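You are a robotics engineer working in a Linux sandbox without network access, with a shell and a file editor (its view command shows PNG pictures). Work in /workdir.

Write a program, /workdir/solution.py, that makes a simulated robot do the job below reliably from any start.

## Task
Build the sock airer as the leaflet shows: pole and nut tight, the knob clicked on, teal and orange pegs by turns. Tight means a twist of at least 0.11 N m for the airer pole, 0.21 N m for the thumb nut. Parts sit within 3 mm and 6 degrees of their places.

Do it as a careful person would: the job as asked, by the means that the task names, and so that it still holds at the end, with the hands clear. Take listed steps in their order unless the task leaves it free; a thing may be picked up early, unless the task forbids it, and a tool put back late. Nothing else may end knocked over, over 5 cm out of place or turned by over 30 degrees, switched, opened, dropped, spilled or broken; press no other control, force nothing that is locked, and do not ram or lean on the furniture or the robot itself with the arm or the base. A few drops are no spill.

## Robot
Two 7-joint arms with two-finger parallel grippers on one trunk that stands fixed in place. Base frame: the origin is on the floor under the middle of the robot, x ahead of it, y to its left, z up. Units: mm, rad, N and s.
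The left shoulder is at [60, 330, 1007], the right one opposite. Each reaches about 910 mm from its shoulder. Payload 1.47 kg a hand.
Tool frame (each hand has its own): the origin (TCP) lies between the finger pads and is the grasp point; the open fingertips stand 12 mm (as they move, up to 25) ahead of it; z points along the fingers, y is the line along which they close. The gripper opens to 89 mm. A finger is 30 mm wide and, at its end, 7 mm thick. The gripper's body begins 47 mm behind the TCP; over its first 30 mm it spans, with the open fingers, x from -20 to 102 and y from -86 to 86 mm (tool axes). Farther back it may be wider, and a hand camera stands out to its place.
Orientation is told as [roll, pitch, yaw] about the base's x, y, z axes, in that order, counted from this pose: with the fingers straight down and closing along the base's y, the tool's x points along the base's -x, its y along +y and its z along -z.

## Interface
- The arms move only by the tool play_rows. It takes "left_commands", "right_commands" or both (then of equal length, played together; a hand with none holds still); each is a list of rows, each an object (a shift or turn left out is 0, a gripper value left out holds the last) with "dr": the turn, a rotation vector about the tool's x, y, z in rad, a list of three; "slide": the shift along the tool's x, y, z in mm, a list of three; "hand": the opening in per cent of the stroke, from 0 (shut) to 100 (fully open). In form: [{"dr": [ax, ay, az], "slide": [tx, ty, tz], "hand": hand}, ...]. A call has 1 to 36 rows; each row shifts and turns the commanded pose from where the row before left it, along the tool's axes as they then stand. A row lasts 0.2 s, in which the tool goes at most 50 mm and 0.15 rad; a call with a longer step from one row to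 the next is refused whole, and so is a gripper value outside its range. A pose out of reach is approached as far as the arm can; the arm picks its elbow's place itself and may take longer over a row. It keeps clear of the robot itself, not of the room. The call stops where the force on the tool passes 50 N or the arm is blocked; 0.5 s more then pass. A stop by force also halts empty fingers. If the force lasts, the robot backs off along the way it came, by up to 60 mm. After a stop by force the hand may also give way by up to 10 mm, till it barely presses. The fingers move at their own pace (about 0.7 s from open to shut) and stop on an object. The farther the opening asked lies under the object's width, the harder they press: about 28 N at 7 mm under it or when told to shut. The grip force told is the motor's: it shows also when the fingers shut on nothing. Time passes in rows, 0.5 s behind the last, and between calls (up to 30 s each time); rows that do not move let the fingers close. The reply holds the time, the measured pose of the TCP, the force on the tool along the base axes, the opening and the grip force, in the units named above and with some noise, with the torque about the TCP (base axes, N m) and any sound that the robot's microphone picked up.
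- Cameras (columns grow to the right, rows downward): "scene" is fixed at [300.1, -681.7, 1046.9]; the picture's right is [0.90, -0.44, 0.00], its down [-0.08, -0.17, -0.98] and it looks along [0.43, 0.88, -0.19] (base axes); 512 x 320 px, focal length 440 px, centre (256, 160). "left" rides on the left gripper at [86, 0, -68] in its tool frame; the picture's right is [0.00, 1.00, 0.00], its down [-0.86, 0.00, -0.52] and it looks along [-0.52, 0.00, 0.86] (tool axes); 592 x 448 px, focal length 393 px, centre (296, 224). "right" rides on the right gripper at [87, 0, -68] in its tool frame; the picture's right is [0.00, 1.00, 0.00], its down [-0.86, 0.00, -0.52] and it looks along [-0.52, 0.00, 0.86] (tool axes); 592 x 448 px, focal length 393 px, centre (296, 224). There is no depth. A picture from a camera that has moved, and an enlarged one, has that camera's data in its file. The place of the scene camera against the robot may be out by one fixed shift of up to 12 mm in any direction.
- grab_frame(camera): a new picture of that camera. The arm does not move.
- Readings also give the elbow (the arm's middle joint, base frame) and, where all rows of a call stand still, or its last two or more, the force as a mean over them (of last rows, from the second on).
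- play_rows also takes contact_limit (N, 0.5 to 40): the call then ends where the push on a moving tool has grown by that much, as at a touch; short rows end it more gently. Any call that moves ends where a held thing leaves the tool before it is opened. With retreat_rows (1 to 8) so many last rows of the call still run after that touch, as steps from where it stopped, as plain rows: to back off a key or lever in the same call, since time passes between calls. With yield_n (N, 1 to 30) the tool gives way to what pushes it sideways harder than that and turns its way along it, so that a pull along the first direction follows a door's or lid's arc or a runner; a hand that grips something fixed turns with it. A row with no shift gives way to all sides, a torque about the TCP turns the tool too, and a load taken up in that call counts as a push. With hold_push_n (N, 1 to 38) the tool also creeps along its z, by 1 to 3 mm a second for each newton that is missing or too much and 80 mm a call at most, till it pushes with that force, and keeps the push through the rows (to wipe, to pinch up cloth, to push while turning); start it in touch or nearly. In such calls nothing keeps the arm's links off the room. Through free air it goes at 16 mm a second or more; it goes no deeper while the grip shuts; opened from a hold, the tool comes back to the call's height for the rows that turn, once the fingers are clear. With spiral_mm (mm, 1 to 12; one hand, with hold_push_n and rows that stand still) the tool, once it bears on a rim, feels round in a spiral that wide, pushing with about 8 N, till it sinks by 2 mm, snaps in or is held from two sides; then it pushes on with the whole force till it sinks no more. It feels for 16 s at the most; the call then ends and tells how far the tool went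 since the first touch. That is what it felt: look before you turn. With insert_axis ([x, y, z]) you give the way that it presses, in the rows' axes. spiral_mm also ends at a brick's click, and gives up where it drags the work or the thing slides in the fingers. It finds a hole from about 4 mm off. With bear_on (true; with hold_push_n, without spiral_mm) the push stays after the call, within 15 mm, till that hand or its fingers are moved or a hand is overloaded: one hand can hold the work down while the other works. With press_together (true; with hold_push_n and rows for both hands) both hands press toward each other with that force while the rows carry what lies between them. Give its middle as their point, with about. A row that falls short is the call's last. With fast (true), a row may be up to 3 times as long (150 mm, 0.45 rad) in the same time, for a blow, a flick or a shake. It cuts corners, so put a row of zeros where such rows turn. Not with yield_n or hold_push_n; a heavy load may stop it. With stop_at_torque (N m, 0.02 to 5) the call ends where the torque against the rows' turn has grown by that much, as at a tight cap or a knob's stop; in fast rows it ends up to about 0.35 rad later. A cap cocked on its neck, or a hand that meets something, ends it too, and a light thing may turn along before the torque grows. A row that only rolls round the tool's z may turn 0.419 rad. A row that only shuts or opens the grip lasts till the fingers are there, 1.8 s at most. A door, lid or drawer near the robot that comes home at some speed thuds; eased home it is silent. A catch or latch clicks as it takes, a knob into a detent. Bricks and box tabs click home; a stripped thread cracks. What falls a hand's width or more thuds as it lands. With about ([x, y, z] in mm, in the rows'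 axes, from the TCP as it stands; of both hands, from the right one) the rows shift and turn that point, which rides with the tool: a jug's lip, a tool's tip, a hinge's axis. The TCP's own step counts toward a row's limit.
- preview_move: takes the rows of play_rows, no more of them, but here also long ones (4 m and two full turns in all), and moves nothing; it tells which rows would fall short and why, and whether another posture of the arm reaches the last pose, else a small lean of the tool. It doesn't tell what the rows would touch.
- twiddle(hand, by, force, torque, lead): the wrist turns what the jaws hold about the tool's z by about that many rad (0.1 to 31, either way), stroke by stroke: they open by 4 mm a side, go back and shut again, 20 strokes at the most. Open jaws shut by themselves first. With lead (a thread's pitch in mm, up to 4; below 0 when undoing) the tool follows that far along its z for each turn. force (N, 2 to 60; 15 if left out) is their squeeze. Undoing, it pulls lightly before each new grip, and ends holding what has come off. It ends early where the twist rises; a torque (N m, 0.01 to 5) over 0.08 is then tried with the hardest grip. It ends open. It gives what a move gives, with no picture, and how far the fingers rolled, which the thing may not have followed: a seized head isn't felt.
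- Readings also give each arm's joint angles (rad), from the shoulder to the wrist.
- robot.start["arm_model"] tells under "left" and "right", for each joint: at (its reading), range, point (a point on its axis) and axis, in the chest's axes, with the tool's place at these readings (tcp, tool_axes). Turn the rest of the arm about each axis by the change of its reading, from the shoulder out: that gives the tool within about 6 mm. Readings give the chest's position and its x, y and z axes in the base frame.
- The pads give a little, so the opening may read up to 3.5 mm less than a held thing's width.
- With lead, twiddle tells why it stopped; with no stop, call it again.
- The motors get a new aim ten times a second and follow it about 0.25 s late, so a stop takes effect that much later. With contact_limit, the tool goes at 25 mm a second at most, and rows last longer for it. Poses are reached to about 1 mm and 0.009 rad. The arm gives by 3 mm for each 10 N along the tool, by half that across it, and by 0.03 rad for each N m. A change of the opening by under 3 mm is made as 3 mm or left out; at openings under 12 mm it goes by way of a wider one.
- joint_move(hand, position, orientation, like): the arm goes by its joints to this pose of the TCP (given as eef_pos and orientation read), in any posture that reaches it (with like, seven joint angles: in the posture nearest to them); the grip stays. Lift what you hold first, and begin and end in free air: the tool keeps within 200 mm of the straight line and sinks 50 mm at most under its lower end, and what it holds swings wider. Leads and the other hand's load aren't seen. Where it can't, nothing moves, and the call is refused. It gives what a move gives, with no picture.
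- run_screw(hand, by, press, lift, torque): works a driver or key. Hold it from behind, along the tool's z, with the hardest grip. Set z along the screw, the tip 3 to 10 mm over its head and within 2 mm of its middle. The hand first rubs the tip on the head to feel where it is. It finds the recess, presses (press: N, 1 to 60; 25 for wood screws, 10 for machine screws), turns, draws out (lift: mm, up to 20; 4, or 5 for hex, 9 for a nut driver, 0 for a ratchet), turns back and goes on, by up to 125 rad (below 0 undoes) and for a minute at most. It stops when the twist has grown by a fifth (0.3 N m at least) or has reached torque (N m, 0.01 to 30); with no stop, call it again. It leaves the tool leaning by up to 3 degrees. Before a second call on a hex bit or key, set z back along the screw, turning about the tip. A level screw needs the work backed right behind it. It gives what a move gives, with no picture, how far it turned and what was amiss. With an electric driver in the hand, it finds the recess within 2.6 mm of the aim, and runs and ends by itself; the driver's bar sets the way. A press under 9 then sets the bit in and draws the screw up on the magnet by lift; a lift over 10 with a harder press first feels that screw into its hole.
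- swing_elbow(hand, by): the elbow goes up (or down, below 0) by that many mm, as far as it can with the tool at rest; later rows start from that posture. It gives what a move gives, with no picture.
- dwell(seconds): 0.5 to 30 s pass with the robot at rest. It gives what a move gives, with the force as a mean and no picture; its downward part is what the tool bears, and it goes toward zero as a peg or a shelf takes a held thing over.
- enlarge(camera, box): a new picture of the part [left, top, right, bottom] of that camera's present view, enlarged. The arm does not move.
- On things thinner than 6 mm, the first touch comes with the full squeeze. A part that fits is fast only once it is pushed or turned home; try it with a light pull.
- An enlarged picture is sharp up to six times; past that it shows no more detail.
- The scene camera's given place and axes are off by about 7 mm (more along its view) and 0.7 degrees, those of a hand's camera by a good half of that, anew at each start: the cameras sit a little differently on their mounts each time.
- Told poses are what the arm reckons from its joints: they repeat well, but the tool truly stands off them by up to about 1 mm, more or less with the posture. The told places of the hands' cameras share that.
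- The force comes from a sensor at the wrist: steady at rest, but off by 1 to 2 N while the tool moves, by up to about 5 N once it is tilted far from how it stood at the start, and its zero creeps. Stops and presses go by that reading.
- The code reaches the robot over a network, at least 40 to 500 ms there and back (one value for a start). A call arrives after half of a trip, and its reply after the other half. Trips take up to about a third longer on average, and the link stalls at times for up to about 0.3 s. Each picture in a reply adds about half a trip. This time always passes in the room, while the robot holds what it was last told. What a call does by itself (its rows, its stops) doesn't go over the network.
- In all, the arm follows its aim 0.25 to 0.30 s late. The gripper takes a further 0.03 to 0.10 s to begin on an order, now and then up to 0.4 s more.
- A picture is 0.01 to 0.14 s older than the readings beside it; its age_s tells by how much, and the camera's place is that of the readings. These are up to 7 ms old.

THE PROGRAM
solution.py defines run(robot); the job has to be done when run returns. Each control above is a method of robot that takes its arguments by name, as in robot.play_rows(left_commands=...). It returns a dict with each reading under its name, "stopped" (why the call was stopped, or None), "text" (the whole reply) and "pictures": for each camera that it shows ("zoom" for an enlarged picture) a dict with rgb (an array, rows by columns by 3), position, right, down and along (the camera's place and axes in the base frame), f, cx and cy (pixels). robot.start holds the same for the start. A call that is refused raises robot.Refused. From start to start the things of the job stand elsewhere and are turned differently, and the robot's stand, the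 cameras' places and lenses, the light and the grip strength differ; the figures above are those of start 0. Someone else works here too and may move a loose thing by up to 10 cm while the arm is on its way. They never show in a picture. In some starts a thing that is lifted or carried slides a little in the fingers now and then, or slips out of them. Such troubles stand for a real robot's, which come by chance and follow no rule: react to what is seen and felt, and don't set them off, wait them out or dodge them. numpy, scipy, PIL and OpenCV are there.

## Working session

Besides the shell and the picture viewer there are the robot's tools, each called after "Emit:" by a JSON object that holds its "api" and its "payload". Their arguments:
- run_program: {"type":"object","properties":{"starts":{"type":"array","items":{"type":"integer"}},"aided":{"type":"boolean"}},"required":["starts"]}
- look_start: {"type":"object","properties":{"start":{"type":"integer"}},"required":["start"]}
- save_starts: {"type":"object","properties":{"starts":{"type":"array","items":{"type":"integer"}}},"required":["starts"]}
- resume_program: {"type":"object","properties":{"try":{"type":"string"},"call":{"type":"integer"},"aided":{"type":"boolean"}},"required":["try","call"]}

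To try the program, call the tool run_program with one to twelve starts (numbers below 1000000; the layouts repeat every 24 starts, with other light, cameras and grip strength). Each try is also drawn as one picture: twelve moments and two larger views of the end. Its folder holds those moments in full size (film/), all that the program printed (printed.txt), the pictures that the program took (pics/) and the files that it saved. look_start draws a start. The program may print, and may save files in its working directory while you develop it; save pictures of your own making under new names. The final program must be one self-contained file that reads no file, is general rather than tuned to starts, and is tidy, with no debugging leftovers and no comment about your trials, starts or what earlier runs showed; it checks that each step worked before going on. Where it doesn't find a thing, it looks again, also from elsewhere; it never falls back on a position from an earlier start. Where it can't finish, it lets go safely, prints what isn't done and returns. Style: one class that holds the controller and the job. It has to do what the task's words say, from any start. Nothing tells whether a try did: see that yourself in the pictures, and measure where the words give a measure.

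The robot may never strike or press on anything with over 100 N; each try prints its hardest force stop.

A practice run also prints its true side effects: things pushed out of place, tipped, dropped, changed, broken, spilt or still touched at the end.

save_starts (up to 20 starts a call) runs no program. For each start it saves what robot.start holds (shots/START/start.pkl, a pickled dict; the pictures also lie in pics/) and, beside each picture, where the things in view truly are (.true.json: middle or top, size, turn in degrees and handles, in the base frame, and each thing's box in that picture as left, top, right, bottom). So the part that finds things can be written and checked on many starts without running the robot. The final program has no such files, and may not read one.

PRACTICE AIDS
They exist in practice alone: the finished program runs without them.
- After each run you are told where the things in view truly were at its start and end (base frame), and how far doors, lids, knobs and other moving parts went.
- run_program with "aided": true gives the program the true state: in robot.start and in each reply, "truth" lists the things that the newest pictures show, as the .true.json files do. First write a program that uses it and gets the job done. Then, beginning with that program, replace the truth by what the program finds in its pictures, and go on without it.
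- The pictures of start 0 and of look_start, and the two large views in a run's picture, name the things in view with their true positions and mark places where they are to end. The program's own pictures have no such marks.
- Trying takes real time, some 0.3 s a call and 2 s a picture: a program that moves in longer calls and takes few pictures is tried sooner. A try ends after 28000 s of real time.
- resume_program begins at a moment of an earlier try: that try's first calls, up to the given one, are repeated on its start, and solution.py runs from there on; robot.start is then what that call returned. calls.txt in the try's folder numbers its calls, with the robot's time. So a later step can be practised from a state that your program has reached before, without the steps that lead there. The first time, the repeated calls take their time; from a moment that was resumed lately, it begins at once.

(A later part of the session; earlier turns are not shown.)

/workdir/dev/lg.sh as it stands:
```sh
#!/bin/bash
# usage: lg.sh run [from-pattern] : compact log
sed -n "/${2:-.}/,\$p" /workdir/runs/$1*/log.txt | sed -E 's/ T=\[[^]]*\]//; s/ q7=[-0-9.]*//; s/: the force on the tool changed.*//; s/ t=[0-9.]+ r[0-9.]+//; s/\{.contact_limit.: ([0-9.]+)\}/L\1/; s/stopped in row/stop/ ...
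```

```bash
cd /workdir && dev/lg.sh 016
```

```text
STEP screw on the pole
 TAKE right pole [ 818. -192. 748.] 0.65
#75 play_22 l p=[397.5, 496.1, 1062.8] F=[0.5, -0.1, 0.3] w=36.4 
#76 play_22 r p=[813.5, -192.2, 972.8] F=[-0.3, 0.0, 0.2] w=88.8 
 FIT #77 pole sup=0.88 at [ 816.73 -191.16 748. ] d=[-1.27 0.84 0. ] turn=[0. 0. 0.] z=[0. 0.]
#78 play_1 r p=[813.5, -192.3, 973.1] F=[-0.2, 0.0, 0.2] w=36.0 
#79 play_5 r p=[812.0, -192.3, 922.3] F=[-0.3, 0.0, 0.1] w=36.0 
#80 play_9 r p=[812.2, -192.5, 897.4] F=[-0.2, 0.2, 0.0] w=36.0 L5.0 
#81 play_1 r p=[812.1, -192.5, 897.3] F=[-0.3, 0.1, 0.1] w=10.0 
#82 play_5 r p=[812.1, -193.0, 926.3] F=[-0.1, 0.1, -1.1] w=10.0 held=[ 816.59 -191.69 777. ] 
#83 play_27 r p=[547.2, 156.7, 931.5] F=[-0.4, -0.1, -0.8] w=10.0 held=[550.27 160.42 782.2 ] 
 FIT #85 pole sup=0.90 at [550.55 160.14 781.45] d=[ 0.28 -0.28 -0.65] turn=[-0.44 -1.7 -1.15] z=[-1.7 0.44]
 FIT #86 foot sup=0.94 at [599.85 210.09 740. ] d=[-0.3 0.88 0. ] turn=[0. 0. 0.] z=[0. 0.]
#87 play_4 r p=[597.2, 206.6, 930.5] F=[-0.2, 0.0, -1.0] w=10.0 held=[600.55 210.04 780.55] 
#88 play_3 r p=[596.6, 206.1, 925.8] F=[-0.2, 0.0, -0.9] w=10.0 held=[599.95 209.54 775.85] 
#89 play_11 r p=[596.6, 206.6, 911.3] F=[-0.4, 0.1, 1.5] w=10.0 held=[599.95 210.04 761.35] L6.0 
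#90 play_1 r p=[596.4, 206.3, 910.1] F=[-0.3, -0.1, 0.2] w=36.0 
#91 play_10 r p=[596.3, 206.4, 985.4] F=[-0.4, 0.0, 0.1] w=36.0 
#92 play_28 r p=[400.5, -500.9, 1058.8] F=[-0.2, 0.1, 0.1] w=36.0 
#93 play_16 l p=[572.4, 219.0, 991.1] F=[0.1, -0.8, 0.1] w=40.4 
 FIT #95 pole sup=0.87 at [600.22 209.41 761.35] d=[ 0.28 -0.63 0. ] turn=[0. 0. 0.] z=[-1.7 0.44]
#96 play_4 l p=[600.0, 209.1, 979.5] F=[0.1, -0.1, -0.4] w=40.4 
#97 play_13 l p=[600.8, 209.5, 930.2] F=[0.3, 0.1, 0.1] w=40.4 L5.0 
#98 twidd0 l p=[599.7, 209.3, 926.8] F=[0.2, -0.5, -0.3] w=16.0 {'by': 25.0, 'torque': 0.16} fingers rolled: 18.326 strokes: 7
#99 twidd0 l p=[600.0, 209.2, 926.1] F=[0.2, -0.3, -0.3] w=17.2 {'by': 25.0, 'torque': 0.16} fingers rolled: 12.741 strokes: 5
#100 twidd0 l p=[599.9, 210.1, 925.6] F=[0.0, 0.0, 0.1] w=16.0 {'by': 25.0, 'torque': 0.16} fingers rolled: 15.708 strokes: 6
#101 twidd0 l p=[599.6, 209.6, 925.4] F=[-0.1, 0.0, 0.0] w=16.0 {'by': 25.0, 'torque': 0.16} fingers rolled: 13.09 strokes: 5
Traceback (most recent call last):
 File "solution.py", line 1204, in run
 DEV.attempt(name, step) if RETRY else step()
 ~~~~^^
 File "solution.py", line 1068, in fit_pole
 self.screw(self.find("pole", "fitted")[0], 0.16, POLE_TIP - 14)
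 ~~~~~~~~~~^^^^^^^^^^^^^^^^^^^^^^^^^^^^^^^^^^^^^^^^^^^^^^^^^^^^^
 File "solution.py", line 1086, in screw
 raise RuntimeError(f"the {thing.kind} doesn't come tight")
RuntimeError: the pole doesn't come tight
```

```bash
cd /workdir && ls && cat dev/build.sh && cat dev/p1_geom.py
```

```text
dev
pics
runs
shots
solution.py
start0
#!/bin/bash
cd /workdir
cat dev/p1_geom.py dev/p2_vision.py dev/p3_control.py dev/p4_job.py > solution.py
if [ "$1" != final ]; then cat dev/p9_dev.py >> solution.py; fi
python3 -c "import ast;ast.parse(open('/workdir/solution.py').read())"
"""Builds the sock airer: foot, pole, bush, hub, six arms, disc, nut, knob and six pegs."""
from types import SimpleNamespace

import cv2
import numpy as np
from scipy.ndimage import gaussian_filter1d
from scipy.spatial.transform import Rotation

UP = np.array([0.0, 0.0, 1.0])
UPRIGHT = np.eye(3)
HANDS = ("left", "right")
TABLE = 740.0

# The arm: shoulder to wrist when stretched, and where the wrist lies from the TCP.
ARM_SPAN, WRIST_BACK, WRIST_ASIDE = 649.0, 247.0, 76.0
STROKE = 88.8
LOOK_DOWN = 0.544  # with the tool leaning by this, its camera looks straight down
FINGERS_DOWN = np.diag([1.0, -1.0, -1.0])
TOLD_ZERO = np.diag([-1.0, 1.0, -1.0])


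# ---------------------------------------------------------------- geometry

def rot(vector):
    return Rotation.from_rotvec(np.asarray(vector, float)).as_matrix()


def rotvec(matrix):
    return Rotation.from_matrix(matrix).as_rotvec()


def yawed(angle):
    return rot(np.multiply.outer(angle, UP))


def unit(vector):
    vector = np.asarray(vector, float)
    return vector / (np.linalg.norm(vector, axis=-1, keepdims=True) + 1e-12)


def toward(angle):
    return np.array([np.cos(angle), np.sin(angle), 0.0])


def bearing(vector):
    return float(np.arctan2(vector[1], vector[0]))


def wrap(angle, period=2 * np.pi):
    return (angle + period / 2) % period - period / 2


def level(point, z):
    return np.array([point[0], point[1], z], float)


def apart(a, b):
    """Distance seen from above."""
    return float(np.hypot(a[0] - b[0], a[1] - b[1]))


def swing(a, b):
    """The shortest turn, as a rotation vector, that takes direction a to direction b."""
    axis = np.cross(a, b)
    return unit(axis) * np.arctan2(np.linalg.norm(axis), np.dot(a, b))


def attitude(heading, lean=0.0, lean_to=None):
    """Tool axes: fingers down, camera toward heading, then leaning so that the fingers point toward lean_to."""
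    lean_to = heading if lean_to is None else lean_to
    return rot(-lean * toward(lean_to + np.pi / 2)) @ yawed(heading) @ FINGERS_DOWN


def heading_and_lean(axes):
    """The heading of tool axes, and their lean as a rotation vector counted from that heading."""
    lean = swing(-UP, axes[:, 2])
    heading = bearing((rot(-lean) @ axes)[:, 0])
    return heading, yawed(-heading) @ lean


def wrist_point(shoulder, position, axes):
    behind = position - WRIST_BACK * axes[:, 2]
    aside = shoulder - behind
    return behind + WRIST_ASIDE * unit(aside - (aside @ axes[:, 2]) * axes[:, 2])


def spare_reach(shoulder, position, axes):
    return ARM_SPAN - np.linalg.norm(wrist_point(shoulder, position, axes) - shoulder)


def within_reach(shoulder, position, axes, spare=5.0):
    """The position, drawn toward the shoulder as far as the arm needs."""
    while spare_reach(shoulder, position, axes) < spare and apart(position, shoulder) > 300:
        position = position + 2.0 * toward(bearing(shoulder - position))
    return position


def tip_ahead(width):
    """How far the fingertips stand ahead of the TCP at that opening."""
    return np.sqrt(55.0 ** 2 - (width / 2 - 8.9) ** 2) - 29.5


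def gripper_boxes(width):
    """The hand with its camera and wrist, as boxes in the tool's axes."""
    tip = tip_ahead(width)
    fingers = [[(-half, half), sorted((side * width / 2, side * (width / 2 + thick))), (tip - end, tip - start)]
               for side in (-1, 1)
               for half, thick, start, end in ((15.5, 7, 0, 12), (15.5, 13, 12, 42), (16, 24, 42, 58), (20, 48, 58, 95))]
    body = [[(-21, 29), (-51, 51), (-80, -44)], [(-38, 38), (-51, 51), (-152, -80)], [(-57, -32), (-18, 18), (-122, -81)],
            [(72, 114), (-22, 22), (-108, -60)], [(37, 82), (-10, 10), (-135, -92)], [(-40, 40), (-40, 40), (-290, -152)]]
    return np.array(fingers + body, float)


def box_gaps(points, origin, axes, boxes):
    """Each point's distance from the nearest of the boxes."""
    local = ((points - origin) @ axes)[:, None]
    outside = np.maximum(np.maximum(boxes[..., 0] - local, local - boxes[..., 1]), 0)
    return np.sqrt(np.einsum("pbk,pbk->pb", outside, outside).min(axis=1))


def lowest(origin, axes, boxes):
    return origin[2] + np.min(boxes * axes[2][:, None], axis=2).sum(axis=1).min()


def screened(eye, points, origin, axes, boxes):
    """Which points the boxes hide from the eye."""
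    start, way = (eye - origin) @ axes, ((points - eye) @ axes)[:, None, :, None]
    cuts = (boxes - start[:, None]) / np.where(np.abs(way) < 1e-9, 1e-9, way)
    enter, leave = cuts.min(axis=3).max(axis=2), cuts.max(axis=3).min(axis=2)
    return np.any((enter < leave) & (enter < 0.995) & (leave > 0), axis=1)
```

```bash
cd /workdir && cat dev/p2_vision.py
```

```text
# ---------------------------------------------------------------- the parts
# A part's origin is the middle of its lowest face (an arm's: the tip of its tenon), z points up.
# An outline is a table of edge samples: point, tangent, outward normal, and the sign of the
# brightness step along the normal (0 where either may occur).

SOCKET, SOCKET_RADIUS, HUB_HEIGHT = 10.5, 20.0, 24.0
ARM_LENGTH, ARM_HEIGHT, TENON = 95.0, 30.0, 18.0
POLE_LENGTH, PEG_SHANK = 186.0, 57.0


def circle(radius, z, count, sign=0, x=0.0):
    a = (np.arange(count) + 0.5) * 2 * np.pi / count
    c, s, o = np.cos(a), np.sin(a), np.zeros(count)
    return np.c_[x + radius * c, radius * s, o + z, -s, c, o, c, s, o, o + sign]


def segment(a, b, normal, count, sign=0):
    a, b = np.array(a, float), np.array(b, float)
    along = np.linspace(0, 1, count)[:, None]
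    return np.c_[a + along * (b - a), np.tile(np.r_[unit(b - a), normal, sign], (count, 1))]


def placed(outline, axes, origin=0.0):
    return np.c_[outline[:, :3] @ axes.T + origin, outline[:, 3:6] @ axes.T, outline[:, 6:9] @ axes.T, outline[:, 9]]


def turned_outline(part, eye):
    """The silhouette of a turned part, and its marked creases, as seen from the point eye."""
    radii, heights = np.array(part.profile, float).T
    rims = [circle(r, z, int(np.clip(5 * r, 32, 90))) for r, z in part.profile + part.bore]
    distance = np.hypot(eye[0], eye[1])
    for (r0, z0), (r1, z1) in zip(part.profile, part.profile[1:]):
        if z1 - z0 > 4 and r0 == r1 and distance > r0:
            count = int((z1 - z0) * distance / np.linalg.norm(eye - z1 * UP) / 1.5) + 2
            for side in (-1, 1):
                out = toward(bearing(eye) + side * np.arccos(r0 / distance))
                rims.append(segment(r0 * out + (z0 + 1) * UP, r0 * out + (z1 - 1) * UP, out, min(count, 30)))
    creases = [circle(r, z, int(np.clip(5 * r, 32, 90)), sign) for r, z, sign in part.creases]
    is_rim = np.arange(sum(map(len, rims + creases))) < sum(map(len, rims))
    outline = np.vstack(rims + creases)
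    points = outline[:, :3]
    hole = max([r for r, _ in part.bore], default=-1.0)

    def pierces(steps):
        probe = points[:, None] + unit(eye - points)[:, None] * steps[:, None]
        r, z = np.hypot(probe[..., 0], probe[..., 1]), probe[..., 2]
        body = (r < np.interp(z, heights, radii) - 0.02) & (z > 0.02) & (z < heights[-1] - 0.02)
        if part.bore:
            body &= (r > hole + 0.02) & ((r > hole + 1) | ((z > part.bore[0][1]) & (z < part.bore[-1][1])))
        return body.any(axis=1)

    in_front = pierces(np.geomspace(0.3, 1.2 * max(heights[-1], 2 * radii.max()), 40))
    return outline[~in_front & ~(is_rim & pierces(-np.geomspace(0.3, 2.0, 4)))]


def hub_outline():
    half, inset = SOCKET / 2, SOCKET / 2 - 1.2
    sides = [segment((s * half, -inset, 0), (s * half, inset, 0), (s, 0, 0), 4, 1) for s in (-1, 1)]
    sides += [segment((-inset, s * half, 0), (inset, s * half, 0), (0, s, 0), 4, 1) for s in (-1, 1)]
    socket = placed(np.vstack(sides), UPRIGHT, np.array([SOCKET_RADIUS, 0, HUB_HEIGHT]))
    rims = [circle(29.5, HUB_HEIGHT, 60), circle(5.5, HUB_HEIGHT, 16, 1)]
    return np.vstack(rims + [placed(socket, yawed(k * np.pi / 3)) for k in range(6)])


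def arm_outline(eye=None):
    """The top of an arm, and its tenon where the eye looks at that end."""
    ring = circle(10.8, ARM_HEIGHT - 0.3, 48, x=ARM_LENGTH)
    edges = [ring[ring[:, 0] > ARM_LENGTH - 8], circle(7.2, ARM_HEIGHT, 32, 1, ARM_LENGTH)]
    edges += [segment((-3, 4.8 * s, ARM_HEIGHT - 0.3), (82, 4.8 * s, ARM_HEIGHT - 0.3), (0, s, 0), 24) for s in (-1, 1)]
    edges.append(segment((-4.7, -3.5, ARM_HEIGHT - 0.3), (-4.7, 3.5, ARM_HEIGHT - 0.3), (-1, 0, 0), 10))
    if eye is not None and eye[0] < -20:
        edges += [segment((-4.8, 4.9 * s, 4), (-4.8, 4.9 * s, ARM_HEIGHT - 2), (0, s, 0), 12) for s in (-1, 1)]
        edges.append(segment((-5, -3.5, 2), (-5, 3.5, 2), (-1, 0, 0), 10))
    return np.vstack(edges)


def outline_of(kind, eye):
    """The edges of a part as seen from the point eye, in the part's axes."""
    if kind == "hub":
        return hub_outline()
    return arm_outline(eye) if kind == "arm" else turned_outline(PARTS[kind], eye)


def spots(radius, z, count=8, x=0.0):
    return circle(radius, z, count, x=x)[:, :3]


def turned_part(profile, bore=(), creases=(), **facts):
    """A part of revolution. shell: points all over it; boxes: boxes that hold it."""
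    steps = list(zip(profile, profile[1:] + [(0.0, profile[-1][1])]))
    shell = [spots(r, z, int(r) + 4) for a, b in steps
             for r, z in np.linspace(a, b, int(np.hypot(a[0] - b[0], a[1] - b[1]) / 7) + 1, endpoint=False)]
    boxes = [[(-r * c, r * c), (-r * s, r * s), (a[1], b[1])] for a, b in steps if b[1] - a[1] > 0.3
             for r in [max(a[0], b[0])] for c, s in ((1, 0.42), (0.8, 0.8), (0.42, 1))]
    return SimpleNamespace(profile=list(profile), bore=list(bore), creases=list(creases), height=profile[-1][1],
                           radius=max(r for r, _ in profile), shell=np.vstack(shell), boxes=np.array(boxes), **facts)


def peg_part(colour):
    return turned_part([(4.5, 0), (5.6, 2), (5.6, 56.9), (7.2, 57), (9, 58.6), (9, 69.6), (7.4, 73.6)],
                       creases=[(7.4, 73.6, 0)], count=3, rest=744.0, colour=colour, paint=spots(4, 73.6),
                       template=circle(9, 66, 24), width=18.0, play=10.0, bite=60.0, leans=(0.55, 0.7, 0.4, 0.85))


# count, rest: how many there are, and the height of their origin as they are laid out.
# colour, paint, template: the colour seen at the paint points, and the edges to search for.
# width, play, bite, leans: the width in the jaws, how much wider they open, the height at which
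# the fingers end, and the leans of the tool that suit, best first.
PARTS = {
    "foot": turned_part(
        [(68, 0), (70, 2), (70, 9), (9, 17.9), (4, 18), (4, 30.5), (3, 32)], creases=[(3, 32, 0)],
        count=1, rest=TABLE, colour="white", paint=spots(50, 12, 12), template=circle(70, 8, 60),
        width=8.0, play=28.0, bite=20.5, leans=(0.0, 0.2, 0.4, 0.6)),
    "pole": turned_part(
        [(9, 0), (9, 104), (5, 104.01), (5, 159.3), (4, 160), (4, 184.5), (3, POLE_LENGTH)],
        creases=[(3, POLE_LENGTH, 0)], count=1, rest=748.0, colour="white",
        paint=np.outer(np.arange(15, 100, 12), UP),
        template=np.vstack([segment((0, r * s, a), (0, r * s, b), (0, s, 0), n) for s in (-1, 1)
                            for r, a, b, n in ((9, 4, 100, 16), (5, 125, 158, 4))]
                           + [np.roll(circle(9, 0, 24), 5, axis=0)[:10]]),
        width=10.0, play=26.0, bite=120.0, leans=(0.65, 0.8, 0.9, 1.0)),
    "bush": turned_part(
        [(15.5, 0), (16, 0.5), (16, 9.5), (15.5, 10)], bore=[(5.5, 1), (5.5, 9)],
        count=1, rest=748.0, colour="dark", paint=spots(11, 10),
        template=np.vstack([circle(16, 9.5, 36), circle(6, 10, 8)]),
        width=32.0, play=14.0, bite=2.2, leans=(0.75, 0.6, 0.9, 1.0)),
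    "hub": turned_part(
        [(29.5, 0), (29.5, HUB_HEIGHT)], count=1, rest=TABLE, colour="wood", paint=spots(11, HUB_HEIGHT),
        template=hub_outline()[::2], width=59.0, play=14.0, bite=4.0, leans=(0.6, 0.75, 0.45, 0.9)),
    "arm": SimpleNamespace(
        count=6, rest=747.0, colour="wood", paint=np.array([[x, 0, ARM_HEIGHT] for x in range(0, 85, 12)], float),
        template=arm_outline()[::2], width=10.0, play=14.0, bite=20.0, leans=(0.0,), height=ARM_HEIGHT, radius=11.0,
        shell=np.vstack([[(x, y, z) for x in np.arange(-5, 86, 6) for y in (-5, 5) for z in (TENON, ARM_HEIGHT)],
                         spots(11, ARM_HEIGHT, 12, ARM_LENGTH), spots(11, TENON, 12, ARM_LENGTH), spots(7, 0, 4)]),
        boxes=np.array([[(-5, 85), (-5, 5), (TENON, ARM_HEIGHT)], [(-5, 5), (-5, 5), (0, TENON)],
                        [(84, 106), (-11, 11), (TENON, ARM_HEIGHT)]])),
    "disc": turned_part(
        [(25.2, 0), (26, 0.8), (26, 9.2), (25.2, 10)], bore=[(5.5, 1), (5.5, 9)],
        count=1, rest=748.0, colour="white", paint=spots(16, 10),
        template=np.vstack([circle(26, 9.5, 36), circle(5.7, 9, 12)]),
        width=52.0, play=14.0, bite=2.2, leans=(0.75, 0.6, 0.9, 1.0)),
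    "nut": turned_part(
        [(8, 0), (8, 4.59), (15.2, 4.6), (15.2, 13.3), (14.5, 14)], creases=[(4.3, 14, 1)],
        count=1, rest=TABLE, colour="brass", paint=spots(9, 14),
        template=np.vstack([circle(14.8, 14, 28), circle(4.3, 14, 12)]),
        width=30.5, play=14.0, bite=3.0, leans=(0.6, 0.75, 0.45, 0.9)),
    "knob": turned_part(
        [(8.6, 0), (8.6, 8.5), (11.2, 12), (12.2, 18), (12, 23.3), (8.4, 28), (3, 30.3)],
        count=1, rest=TABLE, colour="red", paint=spots(7, 20), template=circle(12.3, 20, 28),
        width=24.4, play=14.0, bite=7.0, leans=(0.3, 0.45, 0.15, 0.6, 0.75)),
    "teal peg": peg_part("teal"),
    "orange peg": peg_part("orange"),
}

# The height of each part's origin in the finished airer.
SEAT = {"foot": TABLE, "pole": 758.0, "bush": 862.0, "hub": 872.0, "arm": 878.0, "disc": 908.0, "nut": 918.0,
        "knob": 932.0, "teal peg": 908.0 - PEG_SHANK, "orange peg": 908.0 - PEG_SHANK}
POLE_TIP = SEAT["pole"] + POLE_LENGTH


def grasp(kind, lean):
    """The tool's position and axes, in the part's axes, as it holds the part."""
    part = PARTS[kind]
    tip = tip_ahead(part.width)
    if kind == "arm":
        return np.array([26.0, 0.0, part.bite + tip]), attitude(np.pi)
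    axes = attitude(0.0, lean)
    on_axis, corner = axes @ [-15.5 * min(1.0, lean / 0.75), 0, tip], axes @ [-15.5, 0, tip]
    return np.array([-on_axis[0], 0.0, part.bite - corner[2]]), axes


# ---------------------------------------------------------------- pictures

def make_view(picture, mount):
    """A picture with its camera; mount is the camera's true shift and turn from the told place."""
    u, _, vt = np.linalg.svd(np.array([picture["right"], picture["down"], picture["along"]], float).T)
    axes = u @ vt
    return SimpleNamespace(image=cv2.GaussianBlur(np.asarray(picture["rgb"], np.float32), (0, 0), 0.8),
                           position=np.asarray(picture["position"], float) + axes @ mount[:3],
                           axes=axes @ rot(mount[3:]), focal=float(picture["f"]),
                           centre=np.array([picture["cx"], picture["cy"]], float), maps={})


def project(view, points):
    local = (np.asarray(points, float) - view.position) @ view.axes
    return view.centre + view.focal * local[..., :2] / np.maximum(local[..., 2:], 1e-3)


def on_level(view, pixels, z):
    flat = (np.asarray(pixels, float) - view.centre) / view.focal
    sight = np.concatenate([flat, np.ones_like(flat[..., :1])], axis=-1) @ view.axes.T
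    return view.position + sight * (z - view.position[2]) / sight[..., 2:]


def in_picture(view, pixels, margin=3.0):
    height, width = view.image.shape[:2]
    return np.all((pixels > margin) & (pixels < [width - margin, height - margin]), axis=-1)


def pixel_size(view, point):
    """Millimetres a pixel at that point."""
    return float((np.asarray(point) - view.position) @ view.axes[:, 2]) / view.focal


def sample(image, pixels):
    shape, count = pixels.shape[:-1], pixels.size // 2
    grid = np.zeros((count // 1000 + 1, 1000, 2), np.float32)
    grid.reshape(-1, 2)[:count] = np.clip(pixels.reshape(-1, 2) - 0.5, -9, 9999)
    values = cv2.remap(image, grid, None, cv2.INTER_LINEAR, borderMode=cv2.BORDER_CONSTANT)
    return values.reshape((-1,) + image.shape[2:])[:count].reshape(shape + image.shape[2:])


def colour_map(view, colour):
    """How well each pixel fits a named colour, from 0 to 1."""
    if colour not in view.maps:
        def over(values, low, high):
            return np.clip((values - low) / (high - low), 0, 1)

        logs = np.log(view.image + 6)
        red, blue, green = logs[..., 0] - logs[..., 1], logs[..., 2] - logs[..., 1], view.image[..., 1]
        neutral = over(np.abs(red), 0.24, 0.15) * over(blue, 0.17, 0.09) * over(blue, -0.3, -0.2)
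        view.maps[colour] = np.asarray({
            "white": lambda: neutral * over(green, 55, 80),
            "dark": lambda: over(np.abs(red), 0.3, 0.18) * over(np.abs(blue), 0.3, 0.18) * over(green, 150, 110),
            "wood": lambda: over(red - blue, 0.1, 0.22) * over(red, 0.48, 0.38) * over(green, 45, 70),
            "brass": lambda: np.maximum(over(blue, -0.2, -0.4) * over(red, 0.48, 0.36),
                                        over(green, 170, 210) * over(blue, 0.08, 0.02) * over(red, 0.3, 0.2)),
            "red": lambda: over(red, 0.35, 0.6) * over(blue, -0.3, -0.15),
            "orange": lambda: over(red + over(green, 150, 230) * 0.3, 0.3, 0.45) * over(blue, -0.3, -0.5),
            "teal": lambda: over(red, -0.3, -0.5) * over(blue, 0.24, 0.14),
            "table": lambda: over(blue - red, 0.1, 0.2) * over(blue, 0.04, 0.1),
        }[colour](), np.float32)
    return view.maps[colour]


def direction_map(view, blur):
    """Edge directions as doubled angles, of length near 1 on clear edges and near 0 elsewhere."""
    key = round(blur, 1)
    if key not in view.maps:
        logs = cv2.GaussianBlur(np.log(view.image + 10), (0, 0), blur)
        gx, gy = (cv2.Sobel(logs, cv2.CV_32F, *order, scale=(blur + 0.8) / 8) for order in ((1, 0), (0, 1)))
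        xx, yy, xy = (gx * gx).sum(2), (gy * gy).sum(2), (gx * gy).sum(2)
        view.maps[key] = np.dstack([xx - yy, 2 * xy]) / (xx + yy + 0.07 ** 2)[..., None]
    return view.maps[key]


def match(view, template, places, axes, step):
    """How well the template's edges are seen at each of the poses."""
    size = pixel_size(view, places.mean(0) + axes[0] @ template[:, :3].mean(0))
    field = direction_map(view, max(0.6, 0.55 * step / size))
    scores = []
    for start in range(0, len(places), 2000):
        turn, shift = axes[start:start + 2000].transpose(0, 2, 1), places[start:start + 2000, None]
        at = project(view, template[:, :3] @ turn + shift)
        t = unit(project(view, (template[:, :3] + 0.1 * template[:, 3:6]) @ turn + shift) - at)
        seen = sample(field, at)
        scores.append(np.mean(seen[..., 0] * (t[..., 1] ** 2 - t[..., 0] ** 2) - seen[..., 1] * 2 * t[..., 0] * t[..., 1], 1))
    return np.concatenate(scores)


def grid_around(centre, half, step):
    half = np.broadcast_to(half, 2)
    x, y = np.meshgrid(*(np.arange(-np.floor(h / step), np.floor(h / step) + 0.5) * step for h in half))
    return np.asarray(centre, float) + np.c_[x.ravel(), y.ravel(), np.zeros(x.size)]


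def spot(view, kind, centre, half, step=2.0, least=0.45):
    """Upright parts of that kind around centre and at its height, best first, as (score, place, yaw)."""
    part = PARTS[kind]
    places = grid_around(centre, half, step)
    colour = colour_map(view, part.colour)
    places = places[sample(colour, project(view, places + part.paint[0])) > 0.3]
    if kind in ("arm", "hub"):
        yaws = np.arange(0, 2 * np.pi, 0.04) if kind == "arm" else np.arange(0, np.pi / 3, 0.07)
        paint = part.paint @ yawed(yaws).transpose(0, 2, 1)
        painted = np.array([sample(colour, project(view, places[:, None] + points)).mean(1) for points in paint])
        turn, index = np.nonzero(painted > (0.85 if kind == "arm" else 0.55))
        places, angles, painted = places[index], yaws[turn], painted[turn, index]
    else:
        painted = sample(colour, project(view, places[:, None] + part.paint)).mean(1)
        places, painted = places[painted > 0.55], painted[painted > 0.55]
        angles = np.arctan2(*(view.position - places).T[1::-1])
    if not len(places):
        return []
    scores = match(view, part.template, places, yawed(angles), step) * np.minimum(painted + 0.2, 1)
    found = []
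    while scores.max() >= least and len(found) < part.count + 4:
        best = int(scores.argmax())
        found.append((float(scores[best]), places[best], float(angles[best])))
        scores = np.where(np.linalg.norm(places - places[best], axis=1) < 17, -1, scores)
    return found


def find_edges(view, outline, reach):
    """For each sample of an outline, the picture's edge within reach (mm) of it."""
    points = outline[:, :3]
    at = project(view, points)
    along = unit(project(view, points + 0.05 * outline[:, 3:6]) - at)
    across = np.c_[along[:, 1], -along[:, 0]]
    across *= np.where(np.sum(across * (project(view, points + 0.05 * outline[:, 6:9]) - at), 1) < 0, -1, 1)[:, None]
    size = ((points - view.position) @ view.axes[:, 2]) / view.focal
    span = max(2.5, reach / np.median(size))
    offsets = np.arange(-np.ceil(span) - 4, np.ceil(span) + 4.1, 0.5)
    lines = at[:, None] + across[:, None] * offsets[:, None]
    profile = np.mean([sample(view.image, lines + k * along[:, None]) for k in (-1.5, 0, 1.5)], axis=0)
    slope = 2 * gaussian_filter1d(profile, 1.6, axis=1, order=1)
    strength = np.linalg.norm(slope, axis=2) / np.sqrt(3) * (outline[:, 9:] * slope.sum(2) >= 0)
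    peak = (strength >= np.roll(strength, 1, 1)) & (strength >= np.roll(strength, -1, 1)) & (np.abs(offsets) <= span)
    best = np.clip((strength * peak * (1 - 0.6 * (offsets / span) ** 2)).argmax(1), 1, len(offsets) - 2)
    rows = np.arange(len(best))
    a, b, c = (strength[rows, best + k] for k in (-1, 0, 1))
    offset = offsets[best] + 0.5 * np.clip(0.5 * (a - c) / np.minimum(a - 2 * b + c, -1e-6), -1, 1)
    pixels = at + across * offset[:, None]
    inside = in_picture(view, at) & in_picture(view, pixels, 5)
    clear = inside & peak[rows, best] & (b > 1.0 + 0.012 * profile[rows, best].mean(1))
    return SimpleNamespace(pixels=pixels, across=across, size=size, inside=inside, clear=clear)


def edge_errors(view, points, edges):
    return (np.sum((project(view, points) - edges.pixels) * edges.across, 1) * edges.size)[edges.clear]


def solve(errors, spread, tolerance, start=None, rounds=4):
    """Robust least squares for unknowns that are expected within spread of zero (0: fixed)."""
    spread = np.asarray(spread, float)
    free = np.flatnonzero(spread)
    x = np.zeros(len(spread)) if start is None else start.copy()
    for _ in range(rounds):
        r = errors(x)
        if not len(r):
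            break
        jacobian = np.stack([(errors(x + 1e-4 * spread * (np.arange(len(x)) == i)) - r) / 1e-4 for i in free], 1)
        weight = 1 / (1 + (r / tolerance) ** 2) ** 2 / 0.2 ** 2
        normal = jacobian.T @ (jacobian * weight[:, None]) + np.eye(len(free))
        x[free] -= spread[free] * np.linalg.solve(normal, jacobian.T @ (weight * r) + x[free] / spread[free])
    return x


def fit(view, kind, place, axes, search, spread, frame=UPRIGHT, pivot=None, hidden=None):
    """Finds a part near a pose and moves its outline onto the picture's edges.

    search and spread are shifts along and turns about the axes of frame: how far to search,
    and how far the pose may then still change. hidden tells which points can't be seen.
    """
    pivot = place if pivot is None else pivot

    def pose(x):
        turn = rot(x[..., 3:] @ frame.T)
        return pivot + turn @ (place - pivot) + x[..., :3] @ frame.T, turn @ axes

    def visible(x):
        p, r = pose(x)
        outline = outline_of(kind, r.T @ (view.position - p))
        points = outline[:, :3] @ r.T + p
        keep = in_picture(view, project(view, points))
        return outline[keep if hidden is None else keep & ~hidden(points)]

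    x = np.zeros(6)
    outline = visible(x)
    nothing = SimpleNamespace(place=place, axes=axes, support=0.0)
    if len(outline) < 12:
        return nothing
    lever = np.percentile(np.linalg.norm(outline[:, :3] @ axes.T + place - pivot, axis=1), 90)
    step = max(0.8, 0.12 * max(search[:3]), 2 * pixel_size(view, pivot))
    steps = np.repeat([step, 1.3 * step / lever], 3)
    ranges = [np.arange(-np.floor(half / s), np.floor(half / s) + 0.5) * s for half, s in zip(search, steps)]
    trials = np.stack(np.meshgrid(*ranges), axis=-1).reshape(-1, 6)
    scores = match(view, outline[::len(outline) // 90 + 1], *pose(trials), step)
    x = trials[np.argmax(scores - 0.03 * np.linalg.norm(trials / (np.asarray(search) + 1e-9), axis=1))]
    for reach in (1.3 * step, 0.8 * step, 0.5, 0.35):
        outline = visible(x)
        if len(outline) < 12:
            return nothing
        edges = find_edges(view, placed(outline, *pose(x)[::-1]), reach)

        def errors(y):
            p, r = pose(y)
            return edge_errors(view, outline[:, :3] @ r.T + p, edges)

        x = solve(errors, spread, max(0.6 * reach, 0.8 * np.median(edges.size)), x)
    close = np.abs(errors(x)) < max(0.25, 0.7 * np.median(edges.size))
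    place, axes = pose(x)
    return SimpleNamespace(place=place, axes=axes, support=close.sum() / len(outline), outline=outline, edges=edges)


def fit_mount(sightings, top):
    """A camera's true shift and turn, from fits of the hub in pictures that were taken as told."""
    first = sightings[0][1]
    yaws = [bearing(found.axes[:, 0]) for _, found in sightings]
    yaws = [yaw - wrap(yaw - yaws[0], np.pi / 3) for yaw in yaws]

    def errors(x):
        return np.concatenate([
            edge_errors(SimpleNamespace(position=view.position + view.axes @ x[:3], axes=view.axes @ rot(x[3:6]),
                                        focal=view.focal, centre=view.centre),
                        found.outline[:, :3] @ yawed(yaw + x[9]).T + level(first.place, top) + x[6:9], found.edges)
            for (view, found), yaw in zip(sightings, yaws)])

    spread = [8, 8, 15, 0.02, 0.02, 0.02, 20, 20, 0.1, 0.1]
    x = None
    for tolerance in (30, 3, 0.5):
        x = solve(errors, spread, tolerance, x)
    return x[:6], float(np.percentile(np.abs(errors(x)), 85))
```

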